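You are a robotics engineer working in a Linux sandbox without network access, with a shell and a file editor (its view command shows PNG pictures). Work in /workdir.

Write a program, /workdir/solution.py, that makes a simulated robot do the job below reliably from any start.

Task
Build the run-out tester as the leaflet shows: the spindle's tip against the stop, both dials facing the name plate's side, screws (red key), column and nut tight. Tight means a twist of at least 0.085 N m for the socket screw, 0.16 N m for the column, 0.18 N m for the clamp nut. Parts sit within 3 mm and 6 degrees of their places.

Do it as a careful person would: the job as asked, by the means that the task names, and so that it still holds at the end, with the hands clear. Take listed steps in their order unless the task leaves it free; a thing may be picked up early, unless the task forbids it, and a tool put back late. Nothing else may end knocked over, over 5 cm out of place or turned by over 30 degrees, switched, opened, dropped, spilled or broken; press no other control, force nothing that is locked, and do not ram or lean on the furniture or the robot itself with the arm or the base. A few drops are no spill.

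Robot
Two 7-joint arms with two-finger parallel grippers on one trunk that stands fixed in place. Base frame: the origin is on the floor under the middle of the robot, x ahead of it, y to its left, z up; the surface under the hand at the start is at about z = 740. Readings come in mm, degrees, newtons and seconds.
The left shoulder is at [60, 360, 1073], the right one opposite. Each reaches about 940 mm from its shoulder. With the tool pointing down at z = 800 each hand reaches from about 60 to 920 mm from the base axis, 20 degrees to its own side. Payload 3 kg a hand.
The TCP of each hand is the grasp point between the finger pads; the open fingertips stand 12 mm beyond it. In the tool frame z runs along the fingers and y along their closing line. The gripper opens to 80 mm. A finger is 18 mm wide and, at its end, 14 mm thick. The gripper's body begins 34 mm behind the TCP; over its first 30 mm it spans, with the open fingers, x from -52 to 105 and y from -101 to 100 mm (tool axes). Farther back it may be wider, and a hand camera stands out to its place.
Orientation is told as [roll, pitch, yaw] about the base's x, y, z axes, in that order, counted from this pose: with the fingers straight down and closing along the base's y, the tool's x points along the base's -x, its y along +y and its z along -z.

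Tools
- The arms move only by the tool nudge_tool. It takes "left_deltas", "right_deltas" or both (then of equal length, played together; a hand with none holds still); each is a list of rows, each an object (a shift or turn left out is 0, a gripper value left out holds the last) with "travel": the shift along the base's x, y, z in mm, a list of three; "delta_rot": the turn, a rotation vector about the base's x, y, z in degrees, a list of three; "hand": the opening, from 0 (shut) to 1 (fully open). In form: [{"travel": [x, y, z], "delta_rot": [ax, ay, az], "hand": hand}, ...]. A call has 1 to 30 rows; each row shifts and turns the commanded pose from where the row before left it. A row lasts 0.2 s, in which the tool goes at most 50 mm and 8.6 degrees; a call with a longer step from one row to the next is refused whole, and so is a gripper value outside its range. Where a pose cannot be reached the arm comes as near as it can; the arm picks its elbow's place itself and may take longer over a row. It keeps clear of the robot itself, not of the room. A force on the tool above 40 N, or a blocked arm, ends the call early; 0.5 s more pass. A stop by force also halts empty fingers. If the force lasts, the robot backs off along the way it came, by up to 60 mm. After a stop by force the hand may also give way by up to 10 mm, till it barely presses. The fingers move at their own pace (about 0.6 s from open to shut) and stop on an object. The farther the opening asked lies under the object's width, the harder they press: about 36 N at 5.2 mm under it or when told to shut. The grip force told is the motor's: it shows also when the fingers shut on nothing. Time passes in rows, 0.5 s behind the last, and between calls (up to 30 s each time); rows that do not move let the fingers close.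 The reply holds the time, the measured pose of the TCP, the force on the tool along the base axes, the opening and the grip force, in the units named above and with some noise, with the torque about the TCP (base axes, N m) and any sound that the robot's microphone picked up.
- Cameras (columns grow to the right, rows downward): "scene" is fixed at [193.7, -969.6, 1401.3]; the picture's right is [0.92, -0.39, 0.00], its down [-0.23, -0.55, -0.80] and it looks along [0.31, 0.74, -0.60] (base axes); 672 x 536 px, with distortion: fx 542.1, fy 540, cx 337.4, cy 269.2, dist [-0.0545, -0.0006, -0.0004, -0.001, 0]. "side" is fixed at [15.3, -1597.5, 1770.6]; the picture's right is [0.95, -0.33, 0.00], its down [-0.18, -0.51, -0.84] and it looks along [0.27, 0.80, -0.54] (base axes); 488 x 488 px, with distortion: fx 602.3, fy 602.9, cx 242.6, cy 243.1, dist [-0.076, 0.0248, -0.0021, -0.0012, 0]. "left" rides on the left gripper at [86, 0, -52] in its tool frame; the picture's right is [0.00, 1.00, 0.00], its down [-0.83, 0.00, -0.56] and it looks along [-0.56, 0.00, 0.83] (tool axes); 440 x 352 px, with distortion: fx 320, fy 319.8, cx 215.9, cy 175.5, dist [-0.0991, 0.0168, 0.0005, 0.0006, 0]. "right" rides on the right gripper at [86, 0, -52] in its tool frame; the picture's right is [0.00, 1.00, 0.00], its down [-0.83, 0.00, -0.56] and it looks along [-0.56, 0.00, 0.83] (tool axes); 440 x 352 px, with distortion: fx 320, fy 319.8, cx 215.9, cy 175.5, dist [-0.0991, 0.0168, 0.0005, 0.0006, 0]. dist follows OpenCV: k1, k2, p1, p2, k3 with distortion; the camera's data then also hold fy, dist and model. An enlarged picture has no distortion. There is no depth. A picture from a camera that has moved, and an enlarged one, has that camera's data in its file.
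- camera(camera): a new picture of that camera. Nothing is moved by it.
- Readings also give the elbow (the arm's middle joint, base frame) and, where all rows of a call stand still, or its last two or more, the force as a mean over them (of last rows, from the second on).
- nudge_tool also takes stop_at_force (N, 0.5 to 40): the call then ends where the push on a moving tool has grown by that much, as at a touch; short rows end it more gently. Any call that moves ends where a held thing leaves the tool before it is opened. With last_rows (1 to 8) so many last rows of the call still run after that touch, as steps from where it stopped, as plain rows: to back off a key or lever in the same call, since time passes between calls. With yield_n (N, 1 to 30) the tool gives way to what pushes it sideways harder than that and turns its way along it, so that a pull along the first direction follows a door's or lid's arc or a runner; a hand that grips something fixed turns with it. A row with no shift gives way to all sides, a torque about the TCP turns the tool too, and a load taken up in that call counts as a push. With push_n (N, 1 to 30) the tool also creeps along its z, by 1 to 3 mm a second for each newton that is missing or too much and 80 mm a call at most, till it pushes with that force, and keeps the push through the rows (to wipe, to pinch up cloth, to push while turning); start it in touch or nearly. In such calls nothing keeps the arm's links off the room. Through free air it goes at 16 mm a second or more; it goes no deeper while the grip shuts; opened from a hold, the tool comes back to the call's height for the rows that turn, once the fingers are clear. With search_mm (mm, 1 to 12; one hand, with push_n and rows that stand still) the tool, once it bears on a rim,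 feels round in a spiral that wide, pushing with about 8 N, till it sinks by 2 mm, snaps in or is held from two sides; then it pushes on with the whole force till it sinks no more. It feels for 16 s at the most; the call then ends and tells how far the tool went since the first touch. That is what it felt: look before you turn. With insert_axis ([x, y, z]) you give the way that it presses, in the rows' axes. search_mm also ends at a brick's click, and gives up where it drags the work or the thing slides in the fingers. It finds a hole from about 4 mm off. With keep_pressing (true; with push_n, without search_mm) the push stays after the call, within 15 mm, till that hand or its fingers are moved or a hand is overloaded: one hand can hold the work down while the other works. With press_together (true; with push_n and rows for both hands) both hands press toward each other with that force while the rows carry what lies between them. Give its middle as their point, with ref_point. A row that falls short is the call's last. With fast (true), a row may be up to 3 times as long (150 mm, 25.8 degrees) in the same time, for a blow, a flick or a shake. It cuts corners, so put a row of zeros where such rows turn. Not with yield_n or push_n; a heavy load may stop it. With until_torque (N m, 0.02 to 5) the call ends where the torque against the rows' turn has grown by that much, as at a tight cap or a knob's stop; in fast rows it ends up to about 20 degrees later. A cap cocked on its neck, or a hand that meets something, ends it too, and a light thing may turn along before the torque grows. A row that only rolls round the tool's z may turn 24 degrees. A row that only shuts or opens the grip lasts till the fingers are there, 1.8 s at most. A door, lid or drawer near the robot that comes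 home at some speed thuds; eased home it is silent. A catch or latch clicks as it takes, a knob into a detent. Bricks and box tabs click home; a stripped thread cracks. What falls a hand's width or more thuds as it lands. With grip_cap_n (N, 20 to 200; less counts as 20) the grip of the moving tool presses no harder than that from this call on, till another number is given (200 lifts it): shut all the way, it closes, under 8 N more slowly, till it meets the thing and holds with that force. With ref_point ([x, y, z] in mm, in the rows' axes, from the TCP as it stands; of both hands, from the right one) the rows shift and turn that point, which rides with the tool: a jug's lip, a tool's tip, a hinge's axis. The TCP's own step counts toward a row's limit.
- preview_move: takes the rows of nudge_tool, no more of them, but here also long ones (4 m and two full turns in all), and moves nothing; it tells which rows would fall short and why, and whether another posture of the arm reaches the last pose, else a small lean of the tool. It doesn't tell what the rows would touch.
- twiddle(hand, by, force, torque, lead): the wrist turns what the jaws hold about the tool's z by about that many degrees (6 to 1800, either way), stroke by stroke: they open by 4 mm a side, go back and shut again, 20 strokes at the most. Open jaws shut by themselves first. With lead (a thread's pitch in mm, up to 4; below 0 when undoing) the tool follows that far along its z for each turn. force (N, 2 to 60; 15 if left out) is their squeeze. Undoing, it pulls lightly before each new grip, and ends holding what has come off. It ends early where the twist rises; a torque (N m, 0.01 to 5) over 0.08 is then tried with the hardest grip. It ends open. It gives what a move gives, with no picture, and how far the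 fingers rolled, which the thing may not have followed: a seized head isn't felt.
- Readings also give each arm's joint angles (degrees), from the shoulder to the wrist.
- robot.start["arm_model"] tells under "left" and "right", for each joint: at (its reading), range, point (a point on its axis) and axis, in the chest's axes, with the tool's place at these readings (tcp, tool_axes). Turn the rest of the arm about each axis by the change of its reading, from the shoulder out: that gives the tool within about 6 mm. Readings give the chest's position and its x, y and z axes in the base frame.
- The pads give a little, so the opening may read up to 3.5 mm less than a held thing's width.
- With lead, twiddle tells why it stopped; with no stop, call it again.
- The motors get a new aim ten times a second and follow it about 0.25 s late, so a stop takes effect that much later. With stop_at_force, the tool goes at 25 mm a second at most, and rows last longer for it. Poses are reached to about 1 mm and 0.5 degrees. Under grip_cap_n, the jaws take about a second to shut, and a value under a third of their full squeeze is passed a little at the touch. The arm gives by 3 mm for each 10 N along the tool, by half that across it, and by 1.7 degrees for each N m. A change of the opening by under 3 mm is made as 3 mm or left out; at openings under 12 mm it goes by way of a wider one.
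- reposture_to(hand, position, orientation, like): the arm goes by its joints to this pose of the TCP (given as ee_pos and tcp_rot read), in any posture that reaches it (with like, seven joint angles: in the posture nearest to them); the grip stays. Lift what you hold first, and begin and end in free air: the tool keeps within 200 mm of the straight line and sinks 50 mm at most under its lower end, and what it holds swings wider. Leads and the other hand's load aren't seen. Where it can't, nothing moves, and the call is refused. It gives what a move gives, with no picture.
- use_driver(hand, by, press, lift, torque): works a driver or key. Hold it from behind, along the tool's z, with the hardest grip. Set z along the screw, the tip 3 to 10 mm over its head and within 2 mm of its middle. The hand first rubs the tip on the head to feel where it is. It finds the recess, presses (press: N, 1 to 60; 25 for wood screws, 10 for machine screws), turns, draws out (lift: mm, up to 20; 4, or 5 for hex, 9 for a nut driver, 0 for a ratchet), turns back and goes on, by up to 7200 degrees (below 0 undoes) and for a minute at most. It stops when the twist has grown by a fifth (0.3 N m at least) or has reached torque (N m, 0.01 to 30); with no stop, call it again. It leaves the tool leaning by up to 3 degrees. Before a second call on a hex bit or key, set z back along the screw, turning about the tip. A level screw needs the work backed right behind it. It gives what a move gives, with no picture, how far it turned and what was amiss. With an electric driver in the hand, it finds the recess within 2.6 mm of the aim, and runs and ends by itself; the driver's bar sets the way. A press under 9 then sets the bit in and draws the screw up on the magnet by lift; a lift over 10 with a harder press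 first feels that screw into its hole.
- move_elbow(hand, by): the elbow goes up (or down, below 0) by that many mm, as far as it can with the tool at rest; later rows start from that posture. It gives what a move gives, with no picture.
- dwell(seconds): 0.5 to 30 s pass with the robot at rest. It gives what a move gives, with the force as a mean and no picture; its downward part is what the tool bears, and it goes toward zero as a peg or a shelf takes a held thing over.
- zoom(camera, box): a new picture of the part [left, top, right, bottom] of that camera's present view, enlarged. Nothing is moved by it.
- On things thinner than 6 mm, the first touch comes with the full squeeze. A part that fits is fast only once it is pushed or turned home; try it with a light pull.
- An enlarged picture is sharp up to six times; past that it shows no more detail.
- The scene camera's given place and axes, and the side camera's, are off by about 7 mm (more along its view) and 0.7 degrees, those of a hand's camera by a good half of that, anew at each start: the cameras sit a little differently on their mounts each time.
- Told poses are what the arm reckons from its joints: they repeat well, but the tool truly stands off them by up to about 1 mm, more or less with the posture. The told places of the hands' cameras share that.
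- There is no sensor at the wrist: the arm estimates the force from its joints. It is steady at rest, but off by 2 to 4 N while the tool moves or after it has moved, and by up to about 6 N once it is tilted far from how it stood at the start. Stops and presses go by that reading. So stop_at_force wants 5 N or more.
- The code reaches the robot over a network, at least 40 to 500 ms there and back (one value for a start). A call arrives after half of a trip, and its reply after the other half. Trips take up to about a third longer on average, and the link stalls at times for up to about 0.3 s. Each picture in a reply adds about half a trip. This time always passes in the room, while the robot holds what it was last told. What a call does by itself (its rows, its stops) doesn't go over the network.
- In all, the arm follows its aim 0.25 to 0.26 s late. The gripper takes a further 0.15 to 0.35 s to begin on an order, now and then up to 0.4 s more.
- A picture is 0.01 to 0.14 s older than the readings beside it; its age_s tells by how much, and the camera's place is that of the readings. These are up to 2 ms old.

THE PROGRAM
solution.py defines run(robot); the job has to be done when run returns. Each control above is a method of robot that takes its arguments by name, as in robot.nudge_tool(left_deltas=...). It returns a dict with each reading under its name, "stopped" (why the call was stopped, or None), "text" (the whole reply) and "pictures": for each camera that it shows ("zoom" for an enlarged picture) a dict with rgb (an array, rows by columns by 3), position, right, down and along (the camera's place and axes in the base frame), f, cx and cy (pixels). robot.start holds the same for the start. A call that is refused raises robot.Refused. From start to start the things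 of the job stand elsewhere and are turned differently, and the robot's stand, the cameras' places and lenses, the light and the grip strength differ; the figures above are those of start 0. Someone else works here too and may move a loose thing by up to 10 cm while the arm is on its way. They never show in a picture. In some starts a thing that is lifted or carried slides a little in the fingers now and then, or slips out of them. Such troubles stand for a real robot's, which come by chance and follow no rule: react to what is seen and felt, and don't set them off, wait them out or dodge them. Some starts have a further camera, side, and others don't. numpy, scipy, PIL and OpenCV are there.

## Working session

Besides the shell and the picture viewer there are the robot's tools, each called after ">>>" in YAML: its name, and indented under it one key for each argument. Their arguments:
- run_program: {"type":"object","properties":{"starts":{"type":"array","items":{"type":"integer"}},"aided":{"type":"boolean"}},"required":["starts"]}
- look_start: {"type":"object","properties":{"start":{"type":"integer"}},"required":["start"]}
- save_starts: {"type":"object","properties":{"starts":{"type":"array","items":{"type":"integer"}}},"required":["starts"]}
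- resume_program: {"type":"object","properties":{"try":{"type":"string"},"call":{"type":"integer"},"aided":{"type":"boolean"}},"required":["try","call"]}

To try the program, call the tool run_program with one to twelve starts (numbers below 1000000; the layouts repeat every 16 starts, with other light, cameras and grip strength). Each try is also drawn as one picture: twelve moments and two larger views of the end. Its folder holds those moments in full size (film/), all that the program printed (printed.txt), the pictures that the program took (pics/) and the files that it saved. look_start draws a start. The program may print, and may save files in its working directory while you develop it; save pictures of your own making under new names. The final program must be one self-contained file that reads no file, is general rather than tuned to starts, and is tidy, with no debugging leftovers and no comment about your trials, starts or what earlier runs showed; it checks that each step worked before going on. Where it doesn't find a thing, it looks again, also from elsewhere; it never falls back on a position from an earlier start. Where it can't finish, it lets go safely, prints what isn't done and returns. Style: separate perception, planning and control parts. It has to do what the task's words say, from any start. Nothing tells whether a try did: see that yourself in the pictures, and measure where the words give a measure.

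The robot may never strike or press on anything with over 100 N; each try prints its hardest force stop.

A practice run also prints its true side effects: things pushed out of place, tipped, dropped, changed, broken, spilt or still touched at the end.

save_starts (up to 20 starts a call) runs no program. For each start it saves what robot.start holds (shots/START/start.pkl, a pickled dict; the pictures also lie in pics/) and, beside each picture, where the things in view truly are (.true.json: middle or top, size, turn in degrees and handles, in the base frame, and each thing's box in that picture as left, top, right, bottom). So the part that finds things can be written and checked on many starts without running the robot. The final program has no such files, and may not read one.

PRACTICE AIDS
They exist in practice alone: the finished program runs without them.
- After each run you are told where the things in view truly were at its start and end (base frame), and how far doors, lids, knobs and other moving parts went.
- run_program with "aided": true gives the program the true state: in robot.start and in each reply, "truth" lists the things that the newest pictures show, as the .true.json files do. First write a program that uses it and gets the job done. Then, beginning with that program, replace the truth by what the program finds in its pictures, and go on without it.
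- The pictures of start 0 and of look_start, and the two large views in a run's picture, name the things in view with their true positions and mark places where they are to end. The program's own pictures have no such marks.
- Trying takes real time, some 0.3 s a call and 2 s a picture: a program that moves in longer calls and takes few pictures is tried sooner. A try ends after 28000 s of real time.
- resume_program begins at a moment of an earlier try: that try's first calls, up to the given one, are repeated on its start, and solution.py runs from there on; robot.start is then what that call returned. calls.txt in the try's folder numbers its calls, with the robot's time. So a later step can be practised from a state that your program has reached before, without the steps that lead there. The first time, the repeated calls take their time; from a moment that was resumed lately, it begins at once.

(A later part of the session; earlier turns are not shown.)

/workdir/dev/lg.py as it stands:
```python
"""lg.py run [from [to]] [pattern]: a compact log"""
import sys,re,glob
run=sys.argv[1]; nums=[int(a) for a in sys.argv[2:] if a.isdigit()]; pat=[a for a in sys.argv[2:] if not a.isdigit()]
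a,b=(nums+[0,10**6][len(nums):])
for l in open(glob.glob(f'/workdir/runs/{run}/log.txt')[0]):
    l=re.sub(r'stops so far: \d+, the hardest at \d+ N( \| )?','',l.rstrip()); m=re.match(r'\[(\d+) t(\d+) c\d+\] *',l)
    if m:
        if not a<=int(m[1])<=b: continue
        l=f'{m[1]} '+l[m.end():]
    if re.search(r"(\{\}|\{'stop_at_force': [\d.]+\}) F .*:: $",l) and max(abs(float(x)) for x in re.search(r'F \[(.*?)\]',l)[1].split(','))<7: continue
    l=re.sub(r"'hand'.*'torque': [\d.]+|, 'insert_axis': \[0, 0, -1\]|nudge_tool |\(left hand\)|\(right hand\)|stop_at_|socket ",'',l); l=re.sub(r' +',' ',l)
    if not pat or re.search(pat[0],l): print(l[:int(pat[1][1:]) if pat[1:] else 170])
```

```bash
cd /workdir && cat src/85_handling.py src/88_fitting.py; cat dev/x_key.py dev/debug.py
```

```text
# ======================================================================================
# Control: taking parts, passing them from hand to hand, and laying them down
# ======================================================================================

FROM_THE_OPEN = 9.0     # about what a plan costs at most for a part that lies in the open


class Handler:
    def __init__(self, rig, world, mover, eyes):
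        self.rig, self.world, self.mover, self.eyes = rig, world, mover, eyes
        self.planner = Planner(world, rig.arms)

    def fetch(self, part, goals, entry, coaxial=False):
        """Gets a part into a hand that can put it at one of the goals, and returns that hand's arm."""
        for arm in self.rig.arms:
            if arm.load is part:
                if (arm.grasp.coaxial or not coaxial) and self.planner.put(arm, goals, entry):
                    return arm
                plan = self.planner.pass_on(arm, goals, entry, coaxial)
                if plan:
                    return self.hand_over(part, plan)
            if arm.load:
                self.put_down(arm)
        plan = self.uncover(part, goals, entry, coaxial)
        self.pick(part, plan.take)
        return self.hand_over(part, plan) if plan.give else plan.take.arm

    def uncover(self, part, goals, entry, coaxial):
        """Finds a part and moves what is in the way, or the part itself, till there is a good plan for it."""
        moved = []
        while len(moved) < 5:
            self.eyes.locate(part)
            others = [other for other in self.world.loose() if other.T is not None and other not in moved + [part]
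                      and other.kind is not KEY]
            on_top = lying_on(part, others)
            if on_top:
                moved.append(on_top[0])
                self.eyes.locate(on_top[0])
                self.lay_aside(on_top[0])
                continue
            plan = self.planner.plan(part, goals, entry, coaxial)
            if plan and (plan.cost < FROM_THE_OPEN + 2 or part in moved):
                return plan
            limit = plan.cost - FROM_THE_OPEN if plan else np.inf
            neighbours = [] if plan else [other for other in sorted(others, key=part.distance_to) if part.distance_to(other) < 40]
            nuisance = next((each for each in [part] + neighbours if moved.count(each) < 2 and self.lay_aside(each, limit)), None)
            if nuisance:
                moved.append(nuisance)
            elif plan:
                return plan
            else:
                break
        raise Failure(f"no grasp of the {part.kind.name} was found")

    def lay_aside(self, part, limit=np.inf):
        """Moves a part into the open; tells whether there was a way to that costs less than limit."""
        plan = self.planner.aside(part)
        if plan is None or plan.cost > limit:
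            return False
        self.pick(part, plan.take)
        self.lay_down(plan.put, LIFT)
        return True

    def approach(self, contact, T):
        """Travels to the pose T before a contact. One that cannot be got to is shunned from then on."""
        try:
            self.mover.travel(contact.arm, T, contact.posture, contact.T)
        except Failure:
            self.planner.shunned.append((contact.arm, contact.T))
            raise

    def pick(self, part, contact):
        arm = contact.arm
        self.mover.park(self.rig.other(arm))
        self.rig.grip(arm, contact.opening)
        self.approach(contact, backed(contact.T, STAND_OFF))
        before = part.T
        self.eyes.sight(arm, part)
        self.world.set_down(part)
        self.close_in(part, contact, shifted(contact.T, (part.T @ inverse(before) @ contact.T - contact.T)[:3, 3]))
        self.mover.rise(arm)
        self.check_hold(arm)
        if not contact.grasp.rough:
            self.eyes.in_hand(arm)

    def close_in(self, part, contact, T):
        """Goes straight in to the tool pose T and shuts the jaws on the part."""
        arm, width = contact.arm, contact.grasp.width
        self.mover.slide(arm, backed(T, 22))
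        self.mover.slide(arm, shifted(T, (arm.aim[:3, 3] - arm.T[:3, 3]) * (1, 1, 0)), 4.0, 10.0)
        if gap(arm.T, T)[0] < 3:
            self.rig.grip(arm, 0)
            if (2 if contact.grasp.rough else width - 3.8) < arm.width < width + 2.5:
                missed = apply(inverse(arm.T), T[:3, 3]) * (1, 0, 1)
                arm.pinch = arm.width if contact.grasp.rough else width
                return arm.holds(part, arm.T @ pose(missed) @ inverse(contact.grasp.T))
            self.rig.grip(arm, contact.opening)
        self.planner.shunned.append((arm, contact.T))
        self.mover.slide(arm, backed(arm.aim, STAND_OFF))
        raise Failure(f"the {part.kind.name} was missed")

    def check_hold(self, arm):
        """Raises Failure, and notes where to look for the part, if the hand has lost it."""
        part = arm.load
        if arm.width < max(min(arm.pinch - 4.5, 0.5 * arm.pinch), 1.5):
            arm.holds(None)
            part.T = shifted(part.T, (BOARD_Z + 8 - part.centre[2]) * Z)
            raise Failure(f"the {part.kind.name} has slipped out")

    def hand_over(self, part, plan):
        giver, taker = plan.give.arm, plan.receive.arm
        self.mover.park(taker)
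        self.rig.grip(taker, plan.receive.opening)
        self.mover.travel(giver, plan.give.T, plan.give.posture)
        self.check_hold(giver)
        self.eyes.in_hand(giver)
        target = lambda: part.T @ inverse(plan.give.part_pose) @ plan.receive.T
        if self.mover.room(taker, part).around(hand_shape(plan.receive.opening), target(), 2) < 0.5:
            raise Failure(f"the {part.kind.name} has slid in the fingers")
        self.mover.travel(taker, backed(target(), STAND_OFF), plan.receive.posture, target())
        self.check_hold(giver)
        self.eyes.sight(taker, part)
        giver.holds(part, part.T)
        self.close_in(part, plan.receive, target())
        self.let_go(giver, plan.give.opening)
        self.mover.park(giver)
        self.check_hold(taker)
        self.eyes.in_hand(taker)
        return taker

    def let_go(self, arm, opening):
        self.rig.grip(arm, opening)
        arm.holds(None)
        self.mover.slide(arm, backed(arm.aim, 15), 5.0)
        self.mover.slide(arm, backed(arm.aim, STAND_OFF - 15))

    def lay_down(self, contact, lift):
        """Comes down to a contact that is lift over the floor, and on till the part or a finger touches; lets go there."""
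        arm = contact.arm
        self.approach(contact, shifted(contact.T, 30 * Z))
        self.mover.slide(arm, shifted(contact.T, 12 * Z))
        self.mover.slide(arm, shifted(contact.T, -(lift + 0.5) * Z), 2.0, 6.0)
        self.let_go(arm, contact.opening)

    def put_down(self, arm):
        """Lays what a hand holds in the open: if need be with the fingers straight down, however the part then lies."""
        part, R = arm.load, arm.load.T[:3, :3]
        upright = aligning(arm.T[:3, 2], -Z) @ R
        self.mover.park(self.rig.other(arm))
        for level, lift in ((at_rest(part.kind, R), LIFT), (at_rest(part.kind, upright), LIFT), (upright, 13)):
            contact = self.planner.put(arm, resting_places(self.world, part, level, lift))
            if contact:
                return self.lay_down(contact, lift)
        raise Failure(f"no place was found for the {part.kind.name}")
# ======================================================================================
# Control: putting parts in
# ======================================================================================

class Fitter:
    def __init__(self, rig, world, mover, eyes, handler):
        self.rig, self.world, self.mover, self.eyes, self.handler = rig, world, mover, eyes, handler

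    def bring(self, part, fixture, goals, entry, mates=(), coaxial=False):
        """Brings a part over one of some poses in a fixture's frame; returns the contact that puts it there."""
        places = lambda: [fixture.T @ T for T in goals]
        for _ in range(4):
            arm = self.handler.fetch(part, places(), entry, coaxial)
            contact = self.handler.planner.put(arm, places(), entry)
            if contact is None:
                continue
            self.mover.park(self.rig.other(arm))
            self.handler.approach(contact, shifted(contact.T, (entry + HOVER) * Z))
            self.handler.check_hold(arm)
            goal = inverse(fixture.T) @ contact.part_pose
            G = self.eyes.line_up(arm, fixture, goal, mates)
            aimed = shifted(contact.T, (G - fixture.T @ goal)[:3, 3])
            if (np.array(gap(G @ inverse(arm.hold), aimed)) < (4, 3)).all():
                return replace(contact, grasp=arm.grasp, part_pose=G)
        raise Failure(f"the {part.kind.name} could not be brought to its place")

    def put_in(self, part, seat):
        """Brings a part to its seat and lets it down; returns the contact by which it is still held."""
        mates = [other for other in self.world.built if other.kind in seat.mates]
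        contact = self.bring(part, self.world.base, seat.poses(), seat.entry, mates, seat.by_hand)
        if part.kind is VEE:
            self.tip_in(contact)
        self.lower(contact, seat.entry)
        return contact

    def lower(self, contact, entry):
        """Lets a part down to its place, feeling for the way in where it bears on a rim."""
        arm, part = contact.arm, contact.arm.load
        left = lambda: arm.T[2, 3] - contact.T[2, 3]
        if left() > entry + 3:
            self.mover.settle(arm, shifted(contact.T, (entry + 3) * Z))
            self.mover.slide(arm, shifted(arm.aim, -(left() + 1) * Z), 2.0, 8.0)
        for _ in range(3):
            self.handler.check_hold(arm)
            before = left()
            if before < 1.2:
                break
            self.rig.play(arm, [arm.aim] * 3, push_n=12, search_mm=4, insert_axis=[0, 0, -1])
            if left() > before - 1:
                break
        if not -min(2.5 + entry / 8, 7) < left() < min(entry / 2, 3) or np.linalg.norm((part.T - contact.part_pose)[:2, 3]) > 6:
            self.mover.slide(arm, shifted(arm.aim, (entry + HOVER - left()) * Z), 4.0)
            raise Failure(f"the {part.kind.name} did not go in")

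    def tip_in(self, contact):
        """Sets a vee block into its pocket, which has no lead-in: one corner first, and that into the pocket's corner."""
        arm = contact.arm
        side = max((-1, 1), key=lambda sign: -(contact.part_pose[:3, 0] * sign) @ contact.T[:3, 2])
        corner = np.array([7.0 * side, 15, 0])

        def tool(tilt, inward):
            lean = turn(X, -tilt) @ turn(Y, side * tilt)
            lifted = pose(corner + (-side * inward, -inward, POCKET_DEPTH), lean) @ pose(-corner)
            return contact.part_pose @ lifted @ contact.grasp.T

        stages = [tool(5, 1.5), tool(5, -1.8), tool(4, -0.6), tool(0, 0), tool(0, 0)]
        self.mover.slide(arm, shifted(stages[0], 7 * Z))
        self.mover.settle(arm, shifted(stages[0], 2 * Z))
        self.mover.slide(arm, shifted(arm.aim, -7 * Z), 1.5, 6.0)
        path = [pose(arm.aim[:3, 3] + (T - stages[0])[:3, 3], T[:3, :3] @ stages[0][:3, :3].T @ arm.aim[:3, :3])
                for A, B in zip(stages, stages[1:]) for T in glide(A, B, 0.6, 1.0)]
        self.rig.play(arm, path, push_n=9, insert_axis=[0, 0, -1])

    def release(self, contact, fixture, rests=lambda T: [T]):
        """Lets go of a part at its place on a fixture and makes sure that it stays there."""
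        arm, part = contact.arm, contact.arm.load
        self.handler.let_go(arm, contact.opening)
        if not self.eyes.finds_at(part, fixture, rests(inverse(fixture.T) @ contact.part_pose), arm):
            raise Failure(f"the {part.kind.name} does not sit in its place")

    def stow(self, key):
        """Puts the key back into its block."""
        (kind, T), = HOLDERS[KEY]
        board = next(board for board in self.world.boards if board.kind is kind)
        contact = self.bring(key, board, [T], KEY_BLOCK_HEIGHT)
        self.lower(contact, KEY_BLOCK_HEIGHT)
        self.release(contact, board)

    @contextlib.contextmanager
    def fingers_at(self, push):
        """Brings the shut fingers to where a push on the tester begins, and takes them back afterwards.

        Gives the push as it is after a look at the base by that hand."""
        arm, base, before = push.arm, self.world.base, self.world.base.T
        self.handler.planner.shunned.append((arm, push.T))
        self.mover.park(self.rig.other(arm))
        self.rig.grip(arm, 0)
        self.mover.travel(arm, backed(push.start, STAND_OFF), push.posture, push.start)
        self.eyes.refit(base, [self.eyes.view(arm)])
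        push = replace(push, T=base.T @ inverse(before) @ push.T)
        try:
            self.mover.slide(arm, backed(push.start, 18))
            if not self.mover.slide(arm, push.start, 3.0, 8.0):
                raise Failure("the fingers met something on their way in")
            yield push
            self.mover.slide(arm, push.start, 2.0)
        finally:
            self.mover.slide(arm, shifted(arm.aim, -2 * unit(push.run_up)), 2.0)
            self.mover.slide(arm, backed(arm.aim, STAND_OFF))

    def push_home(self, seat):
        """Pushes the spindle along the vees with the shut fingers till its tip meets the stop."""
        planned = self.handler.planner.spindle_push(seat)
        if planned is None:
            raise Failure("the spindle's end is out of reach")
        with self.fingers_at(planned) as push:
            arm, way = push.arm, unit(push.run_up)
            short = lambda: (push.T - arm.T)[:3, 3] @ way
            for _ in range(3):
                if short() > 0.3:
                    self.mover.slide(arm, shifted(arm.aim, (short() + 1.5) * way), 0.5, 6.0)
            arrived = short() < 0.8
        seat.part.T = self.world.base.T @ seat.T
        if not arrived:
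            raise Failure("the spindle did not slide to the stop")
def rep(arm,tag,top):
    tip=(arm.T@arm.hold)[:3,3]
    log(tag,'q7',arm.joints[6],'tip',(tip-top).round(1).tolist(),'tool',(arm.T[:3,:3].T@(tip-top)).round(1).tolist()[:2],'lag',(arm.aim-arm.T)[:3,3].round(1).tolist(),'F',arm.force.round(1).tolist(),'Tz',arm.torque[2])
_wrap(Eyes,'socket',lambda s,r,arm,near: log('socket',f'{arm.load.score:.3f}',(crossing([r[0],(near,Z)])-near).round(2),r[1],'tip in tool',arm.hold[:3,3].round(1)))
_wrap(Tightener,'enter',lambda s,r,arm,top,flat,off: rep(arm,f'enter {r} {off} z{top[2]:.1f}',top))
_wrap(Tightener,'find_socket',lambda s,r,arm,near: log('found',r.round(1),(r-near).round(1)))
_wrap(Tightener,'feel_tip',lambda s,r,arm,near: log('felt',arm.hold[:3,3].round(1),arm.force.round(1)))
_pl2=Rig.play
def _p2(s,arm,path,opening=None,**o):
    r=_pl2(s,arm,path,opening,**o)
    if 'until_torque' in o: log('    turn',len(path),o,r['stopped'] and r['stopped'][:18],'q7',arm.joints[6],'Tz',arm.torque[2],'F',arm.force.round(1),'w',arm.width,'tip',arm.load.T[:3,3].round(1),'crack' in r['text'],[l for l in r['text'].split('\n') if 'sound' in l])
    return r
Rig.play=_p2
_ks=Tightener.key_stroke
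def _ks2(s,arm,socket,thread):
    r=_ks(s,arm,socket,thread)
    if r and not _B.get('esc'):
        _B['esc']=1
        for tq in (0.3,0.45,0.6,0.9):
            path=s.free_arc(arm,arm.aim,socket,-16,1)
            if path: s.rig.play(arm,path,until_torque=tq)
        s.mover.slide(arm,arc(arm.aim,socket,6,6)[0])
    return r
Tightener.key_stroke=_ks2
def main(job):
    for seat in job.seats[2:4]:
        for k in range(2):
            try: job.tightener.drive(seat,job.key); break
            except Failure as f: log('FAIL',f)
    job.stow_key()
# ---- development only
import pickle, time, traceback, resource
_KINDS={k.name:k for k in PARTS+(BASE,VEE_BOARD,GAUGE_BOARD,LEAFLET)}
_LOG=open('log.txt','w'); _N=[0]; _T=[0.0]; _VIEWS=[]
_W0=time.time(); LIMIT=2600
class Abort(BaseException): pass
def log(*a):
    print(f'[{_N[0]} t{_T[0]:.0f} c{time.process_time():.0f}]',*a,file=_LOG,flush=True)
def _fmt(T): return f'{T[:3,3].round(1).tolist()} z{T[:3,2].round(2).tolist()} yaw{heading(T[:3,0]):.0f}'
_call=Rig.call
def _logged_call(self,tool,**k):
    try: r=_call(self,tool,**k)
    except Failure as f:
        _N[0]+=1; log('REFUSED',f); raise
    _N[0]+=1; _T[0]=r.get('t',_T[0])
    if _T[0]>LIMIT: raise Abort
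    txt=' | '.join(l for l in r['text'].split('\n') if l and not l.startswith(('left_','right_','chest','t:')) and 'joints allow' not in l).replace('the commanded pose now lies on the row\'s line, as far along as the tool got','').replace('the force on the tool changed by as much as was asked','FORCE').replace('the commanded pose is now the measured one','')
    opts={a:b for a,b in k.items() if not a.endswith('deltas')}
    if tool in('camera','zoom') or 'every row is in reach' in txt: return r
    side=k.get('hand') or ('left' if 'left_deltas' in k else 'right'); a=self.arms[side=='right']
    if tool=='reposture_to': opts={}
    if 'until_torque' in k and 'crack' not in txt and 'sound' not in txt: return r
    if r.get('stopped') or set(opts)-{'stop_at_force'} or tool not in('nudge_tool','reposture_to') or txt or np.linalg.norm(a.force)>7:
        log('   ',tool,side[0],len(k.get(side+'_deltas',[])),opts,'F',a.force.round(1).tolist(),'Tz',a.torque[2],'w',a.width,'z',a.T[2,3].round(1),'yaw',round(heading(-a.T[:3,0])),'::',txt[:600])
    return r
Rig.call=_logged_call
def _things(w): return [(t.kind.name if t.kind.colour!=SOFT else t.shape.corners,t.T) for t in w.fixtures+w.parts]
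_view=Eyes.view
def _logged_view(self,arm,points=None):
    v=_view(self,arm,points)
    pic=dict(rgb=cv2.imencode('.png',v.rgb)[1],position=v.told[:3,3],right=v.told[:3,0],down=v.told[:3,1],along=v.told[:3,2],f=v.f[0],fy=v.f[1],cx=v.c[0],cy=v.c[1],dist=v.dist)
    with open('views.pkl','ab') as f: pickle.dump(dict(n=_N[0],pic=pic,side=arm.side,place=arm.camera.place,mount=arm.camera.mount,bench=arm.camera.bench,hands=[(a.width,a.T) for a in self.rig.arms],things=_things(self.world),nb=len(self.world.boards)),f)
    return v
Eyes.view=_logged_view
def _wrap(cls,name,after=None,before=None):
    f=getattr(cls,name)
    def g(self,*a,**k):
        if before: before(self,*a,**k)
        try: r=f(self,*a,**k)
        except Failure as e:
            log('  !',name,e); raise
        if after: after(self,r,*a,**k)
        return r
    setattr(cls,name,g)
_wrap(Eyes,'confirm',lambda s,r,part,point=None: log('confirm',part.kind.name,r,f'{part.score:.2f}',None if point is None else point.round(),part.T is not None and _fmt(pose(part.centre,part.T[:3,:3]))))
_wrap(Eyes,'find_base',lambda s,r,v: log('base',_fmt(s.world.base.T),[(t.kind.name,round(float(t.score),2),t.T[:2,3].round().tolist(),round(heading(t.T[:3,0]))) for t in s.world.boards+s.world.scenery]))
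_wrap(Eyes,'survey',lambda s,r: log('survey',_fmt(s.world.base.T),[(p.kind.name[:6],round(float(p.score),2)) for p in s.world.parts],'MB',resource.getrusage(0).ru_maxrss//1000))
_wrap(Mover,'travel')
def save_state(job,tag):
    rig,world=job.rig,job.world
    log('=====',tag,f'{(time.time()-_W0)/60:.0f}min')
    idx=lambda p: None if p is None else world.parts.index(p)
    if not _B.get('saved'): pickle.dump({k:v for k,v in rig.robot.start.items()},open('start.pkl','wb')); _B['saved']=1
    pickle.dump(dict(n=_N[0],things=_things(world),built=[idx(p) for p in world.built],scores=[t.score for t in world.fixtures],
        places=[a.camera.place for a in rig.arms],arms=[(a.camera.mount,a.camera.bench,idx(a.load),a.hold,a.aim,a.pinch) for a in rig.arms],
        seats=[(idx(s.part),s.finished) for ss in job.steps for s in ss],flags=(job.surveyed,job.key_out,job.inspected)),open(f'state_{_N[0]}.pkl','wb'))
def _thing(k,T): return Thing(_KINDS[k] if isinstance(k,str) else Kind('rag',Shape(8,SOFT).solid(k),SOFT),T)
def load_world(d):
    th=[_thing(*t) for t in d['things']]; w=World(); n=len(w.parts); nb=d.get('nb',2)
    w.base,w.boards,w.scenery,w.parts=th[0],th[1:1+nb],th[1+nb:-n],th[-n:]; w.built=[w.parts[i] for i in d.get('built',[])]
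    return w
def load_job(robot,path):
    import os
    d=pickle.load(open(path,'rb')); now=robot.start; _N[0]=d['n']
    class Proxy:
        start={**pickle.load(open(os.path.dirname(path)+'/start.pkl','rb')),**{k:v for k,v in now.items() if k not in('pictures','arm_model')}}
        def __getattr__(s,n): return getattr(robot,n)
    job=Job(Proxy()); rig=job.rig; w=job.world; vars(w).update(vars(load_world(d)))
    for t,sc in zip(w.fixtures,d['scores']): t.score=sc
    for a,(m,b,l,h,aim,a.pinch),a.camera.place in zip(rig.arms,d['arms'],d['places']):
        a.camera.mount,a.camera.bench,a.load,a.hold,a.aim=m,b,None if l is None else w.parts[l],h,aim
    for s,(i,s.finished) in zip([s for ss in job.steps for s in ss],d['seats']): s.part=None if i is None else w.parts[i]
    job.surveyed,job.key_out,job.inspected=d['flags']
    return job
def _c(c): return f"{c.arm.side[0]} w{c.grasp.width:.0f} o{c.opening:.0f} lean{angle_between(c.T[:3,2],-Z):.0f} c{c.cost:.1f} G{c.grasp.T[:3,3].round().tolist()}"
def _pl(pl): return 'None' if pl is None else f'{pl.cost:.1f} {_c(pl.take)} | {_c(pl.put)}'+(f' | HO lean{angle_between(pl.give.T[:3,2],-Z):.0f} {pl.give.T[:3,3].round()}' if pl.give else '')
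_wrap(Planner,'plan',lambda s,r,part,*a,**k: log('plan',part.kind.name,_pl(r)))
_wrap(Planner,'aside',lambda s,r,part,*a,**k: log('aside',part.kind.name,_pl(r)))
_B={}
_wrap(Eyes,'sight',lambda s,r,arm,part: log('sight',f'{part.score:.2f}',arm.T[:3,:3].T.dot(part.centre-apply(_B['T'],part.shape.centre)).round(1),np.round(unlike(part.kind,part.T,_B['T'])[1],1)),lambda s,arm,part:_B.update(T=part.T))
_wrap(Eyes,'in_hand',lambda s,r,arm,v=None: log('in_hand',f'{arm.load.score:.2f}',apply(arm.hold@inverse(_B['h']),0*Z).round(1).tolist(),rotvec(arm.hold[:3,:3]@_B['h'][:3,:3].T).round(1)),lambda s,arm,v=None:_B.update(h=arm.hold))
_wrap(Eyes,'refit',lambda s,r,f,v,**k: log('refit',f.kind.name[:5],f'{f.score:.2f}',(f.T-_B['b'])[:3,3].round(1),rotvec(f.T[:3,:3]@_B['b'][:3,:3].T).round(2)),lambda s,f,v,**k:_B.update(b=f.T))
_wrap(Fitter,'lower',lambda s,r,c,*a,**k: log('lowered',(c.arm.T-c.T)[:3,3].round(1),rotvec(c.arm.T[:3,:3]@c.T[:3,:3].T).round(1),'F',c.arm.force.round(1)))
_wrap(Planner,'pass_on',lambda s,r,arm,*a,**k: log('pass_on',_pl(r)))
np.set_printoptions(suppress=True)
_wrap(Eyes,'offset',lambda s,r,th,v,p: th and log('offset',r.round(2)))
_wrap(Handler,'close_in',lambda s,r,part,c,T: log('gripped w',c.arm.width,'missed',apply(inverse(c.arm.T),T[:3,3]).round(1),'F',c.arm.force.round(1)))

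_wrap(Eyes,'shows',lambda s,r,part,v: log('shows',part.kind.name,r,f'{part.score:.2f}'))
_wrap(Eyes,'height_over',lambda s,r,arm,seat: log('height',round(r,2),f'{seat.part.score:.2f}'))
_wrap(Eyes,'find_again',lambda s,r,f: log('find_again',f.kind.name,_fmt(f.T)))
_wrap(Tightener,'turn_down',None,lambda s,seat,r: log('strokes',r.arm.side,r.span,r.helper and _fmt(r.helper.T)))
_wrap(Eyes,'slid_by',lambda s,r,p: log('slid_by',round(r,2)))
_wrap(Planner,'spindle_push',lambda s,r,seat: log('pusher',r and (r.arm.side,_fmt(r.T))))
_wrap(Tightener,'stroke',lambda s,r,arm,st,span,th,pace,tw: log('stroke',pace,round(tw,2),round(r[0]),r[1],'Tz',*_B['tz'][-2:],'F',_B['F'],'w',_B['w']))
_play=Rig.play
def _p(s,arm,path,opening=None,**o):
    r=_play(s,arm,path,opening,**o); _B['tz']=_B.get('tz',[])[-3:]+[arm.torque[2]]
    if 'until_torque' in o: _B.update(F=arm.force.round().tolist(),w=arm.width)
    if opening==0: _B['ff']=r.get(arm.side+'_finger_force')
    return r
Rig.play=_p
for _n in ('survey','put','finish','stow_key','inspect'):
    _wrap(Job,_n,None,lambda s,*a,_n=_n: save_state(s,_n+' '+(a[0].kind.name if a else '')))
RESUME=None
def main(job): job.run()
def run(robot):
    job=load_job(robot,'/workdir/runs/'+RESUME) if RESUME else Job(robot)
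    try: main(job)
    except Abort: print('ABORTED')
    except Exception: log(traceback.format_exc()); print('CRASH')
    log('end MB',resource.getrusage(0).ru_maxrss//1000,'grip',_B.get('ff'),'base',job.world.base.T is not None and _fmt(job.world.base.T))
```

```bash
cd /workdir && python dev/lg.py 036_start69 280 330 | cut -c1-260 | head -70; sed -n 300,316p runs/036_start69/calls.txt | cut -c1-300
```

```text
280 turn 11 {'until_torque': 0.3, 'fast': True} None q7 95.9 Tz 0.07 F [-0.7 1.1 2.4] w 14.3 tip [356. 80.6 771.7] False []
282 r 16 {'fast': True} F [0.8, -0.3, 2.4] Tz -0.08 w 14.3 z 898.6 yaw -118 ::
283 0.177 [ 0.11 -0.06 -0.76] 12 tip in tool [ -0.7 1.2 106.6]
285 enter True (0, 0) z774.1 q7 -137.4 tip [0.1, -0.4, -2.4] tool [-0.1, 0.4] lag [-0.5, -0.0, -0.8] F [0.8, -1.3, 5.4] Tz 0.0
286 turn 10 {'until_torque': 0.3, 'fast': True} None q7 91.5 Tz 0.0 F [-0.9 -0.1 5. ] w 14.3 tip [356.2 80.6 770.9] False []
288 r 16 {'fast': True} F [-1.2, 0.2, 0.5] Tz 0.0 w 14.3 z 897.7 yaw -122 ::
289 0.170 [-0.21 0.13 -0.83] 12 tip in tool [ -1.2 0.1 106.6]
291 enter True (0, 0) z773.2 q7 -138.6 tip [-0.0, 0.3, -2.3] tool [-0.0, -0.3] lag [-0.9, -0.5, -0.6] F [1.2, 1.0, 3.4] Tz -0.03
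292 turn 10 {'until_torque': 0.3, 'fast': True} None q7 86.9 Tz 0.01 F [ 0.3 -1.5 3.2] w 14.3 tip [355.8 80.4 770.1] False []
294 r 16 {'fast': True} F [1.2, -0.4, 1.2] Tz 0.12 w 14.3 z 896.9 yaw -126 ::
295 0.171 [-0.19 0.14 -0.31] 12 tip in tool [ -1.3 -0.3 106.6]
297 enter True (0, 0) z772.9 q7 -140.7 tip [0.1, 0.7, -2.6] tool [0.2, -0.7] lag [-0.3, -0.5, -0.5] F [0.4, -1.4, 3.0] Tz 0.0
298 turn 10 {'until_torque': 0.3, 'fast': True} stopped in row 8 ( q7 2.8 Tz -0.42 F [-1.1 4.1 2. ] w 14.3 tip [355.7 79.7 769.9] False []
299 turn 10 {'until_torque': 0.3} stopped in row 7 ( q7 11.3 Tz 0.06 F [0.9 0.6 1.6] w 14.3 tip [355.7 79.9 769.9] False []
300 turn 6 {'until_torque': 0.3} stopped in row 3 ( q7 13.0 Tz -0.05 F [1.7 0.1 0. ] w 14.3 tip [355.6 79.9 769.9] False []
302 turn 16 {'until_torque': 0.3} stopped in row 7 ( q7 13.8 Tz 0.31 F [ 1.4 -1.2 1.7] w 14.3 tip [355.7 79.8 769.9] False []
303 turn 16 {'until_torque': 0.45} stopped in row 16 q7 28.0 Tz 0.75 F [ 0.2 -1.1 0. ] w 14.3 tip [355.5 79.9 769.9] False []
304 turn 16 {'until_torque': 0.6} None q7 42.0 Tz 0.75 F [-1.2 -0.2 2.4] w 14.6 tip [355.4 80. 769.9] False []
305 turn 16 {'until_torque': 0.9} None q7 55.8 Tz 0.74 F [ 2. 1.2 -1.2] w 16.2 tip [355. 79.8 770.3] False []
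307 r 3 {} F [1.7, 2.1, -33.4] Tz 0.52 w 14.6 z 882.3 yaw -18 ::
309 refit base 0.45 [-0.6 -1.1 -0.3] [-0.1 -0.12 0.08]
309 height 0.86 0.47
310 r 2 {} F [1.2, -1.4, 0.0] Tz -0.07 w 0.0 z 894.6 yaw -19 :: stopped in row 2 : the force on the tool passed its limit at 50 N (the readings are from after the stop);
310 ! travel the right arm did not arrive
310 FAIL the right arm did not arrive
314 FAIL the key has slipped out
314 ===== stow_key 9min
316 refit base 0.37 [ 1.6 3.6 -0.3] [ 0.07 0.25 -1.21]
316 refit gauge 0.45 [0. 0. 0.] [0. 0. 0.]
319 confirm key False 0.17 None [400.6, 3.9, 758.0] z[-0.01, 0.0, 1.0] yaw-179
325 refit base 0.42 [0. 0. 0.] [0. 0. 0.]
325 refit gauge 0.39 [0. 0. 0.] [0. 0. 0.]
327 refit base 0.45 [0. 0. 0.] [0. 0. 0.]
327 refit gauge 0.36 [0. 0. 0.] [0. 0. 0.]
 File "solution.py", line 3454, in run
 try: main(job)
 ~~~~^^^^^
 File "solution.py", line 3492, in main
 job.stow_key()
 ~~~~~~~~~~~~^^
 File "solution.py", line 3384, in g
 try: r=f(self,*a,**k)
 ~^^^^^^^^^^^^^
 File "solution.py", line 3278, in stow_key
 self.fitter.stow(self.key)
 ~~~~~~~~~~~~~~~~^^^^^^^^^^
 File "solution.py", line 2967, in stow
 contact = self.bring(key, board, [T], KEY_BLOCK_HEIGHT)
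 File "solution.py", line 2895, in bring
 arm = self.handler.fetch(part, places(), entry, coaxial)
 File "solution.py", line 2750, in fetch
 plan = self.uncover(part, goals, entry, coaxial)
 File "solution.py", line 2758, in uncover
 self.eyes.locate(part)
 ~~~~~~~~~~~~~~~~^^^^^^
 File "solution.py", line 2543, in locate
 raise Failure(f"the {part.kind.name} was not found")
<run_path>.Failure: the key was not found

300 582.9 s nudge_tool
301 584.0 s nudge_tool
302 586.3 s nudge_tool
303 592.6 s nudge_tool
304 596.7 s nudge_tool
305 600.9 s nudge_tool
306 602.0 s nudge_tool
307 603.7 s nudge_tool
308 604.1 s camera
309 604.8 s zoom
310 606.5 s nudge_tool
311 607.8 s nudge_tool
312 611.0 s reposture_to
313 612.3 s nudge_tool
314 612.8 s preview_move
315 614.5 s reposture_to
316 615.0 s camera
```

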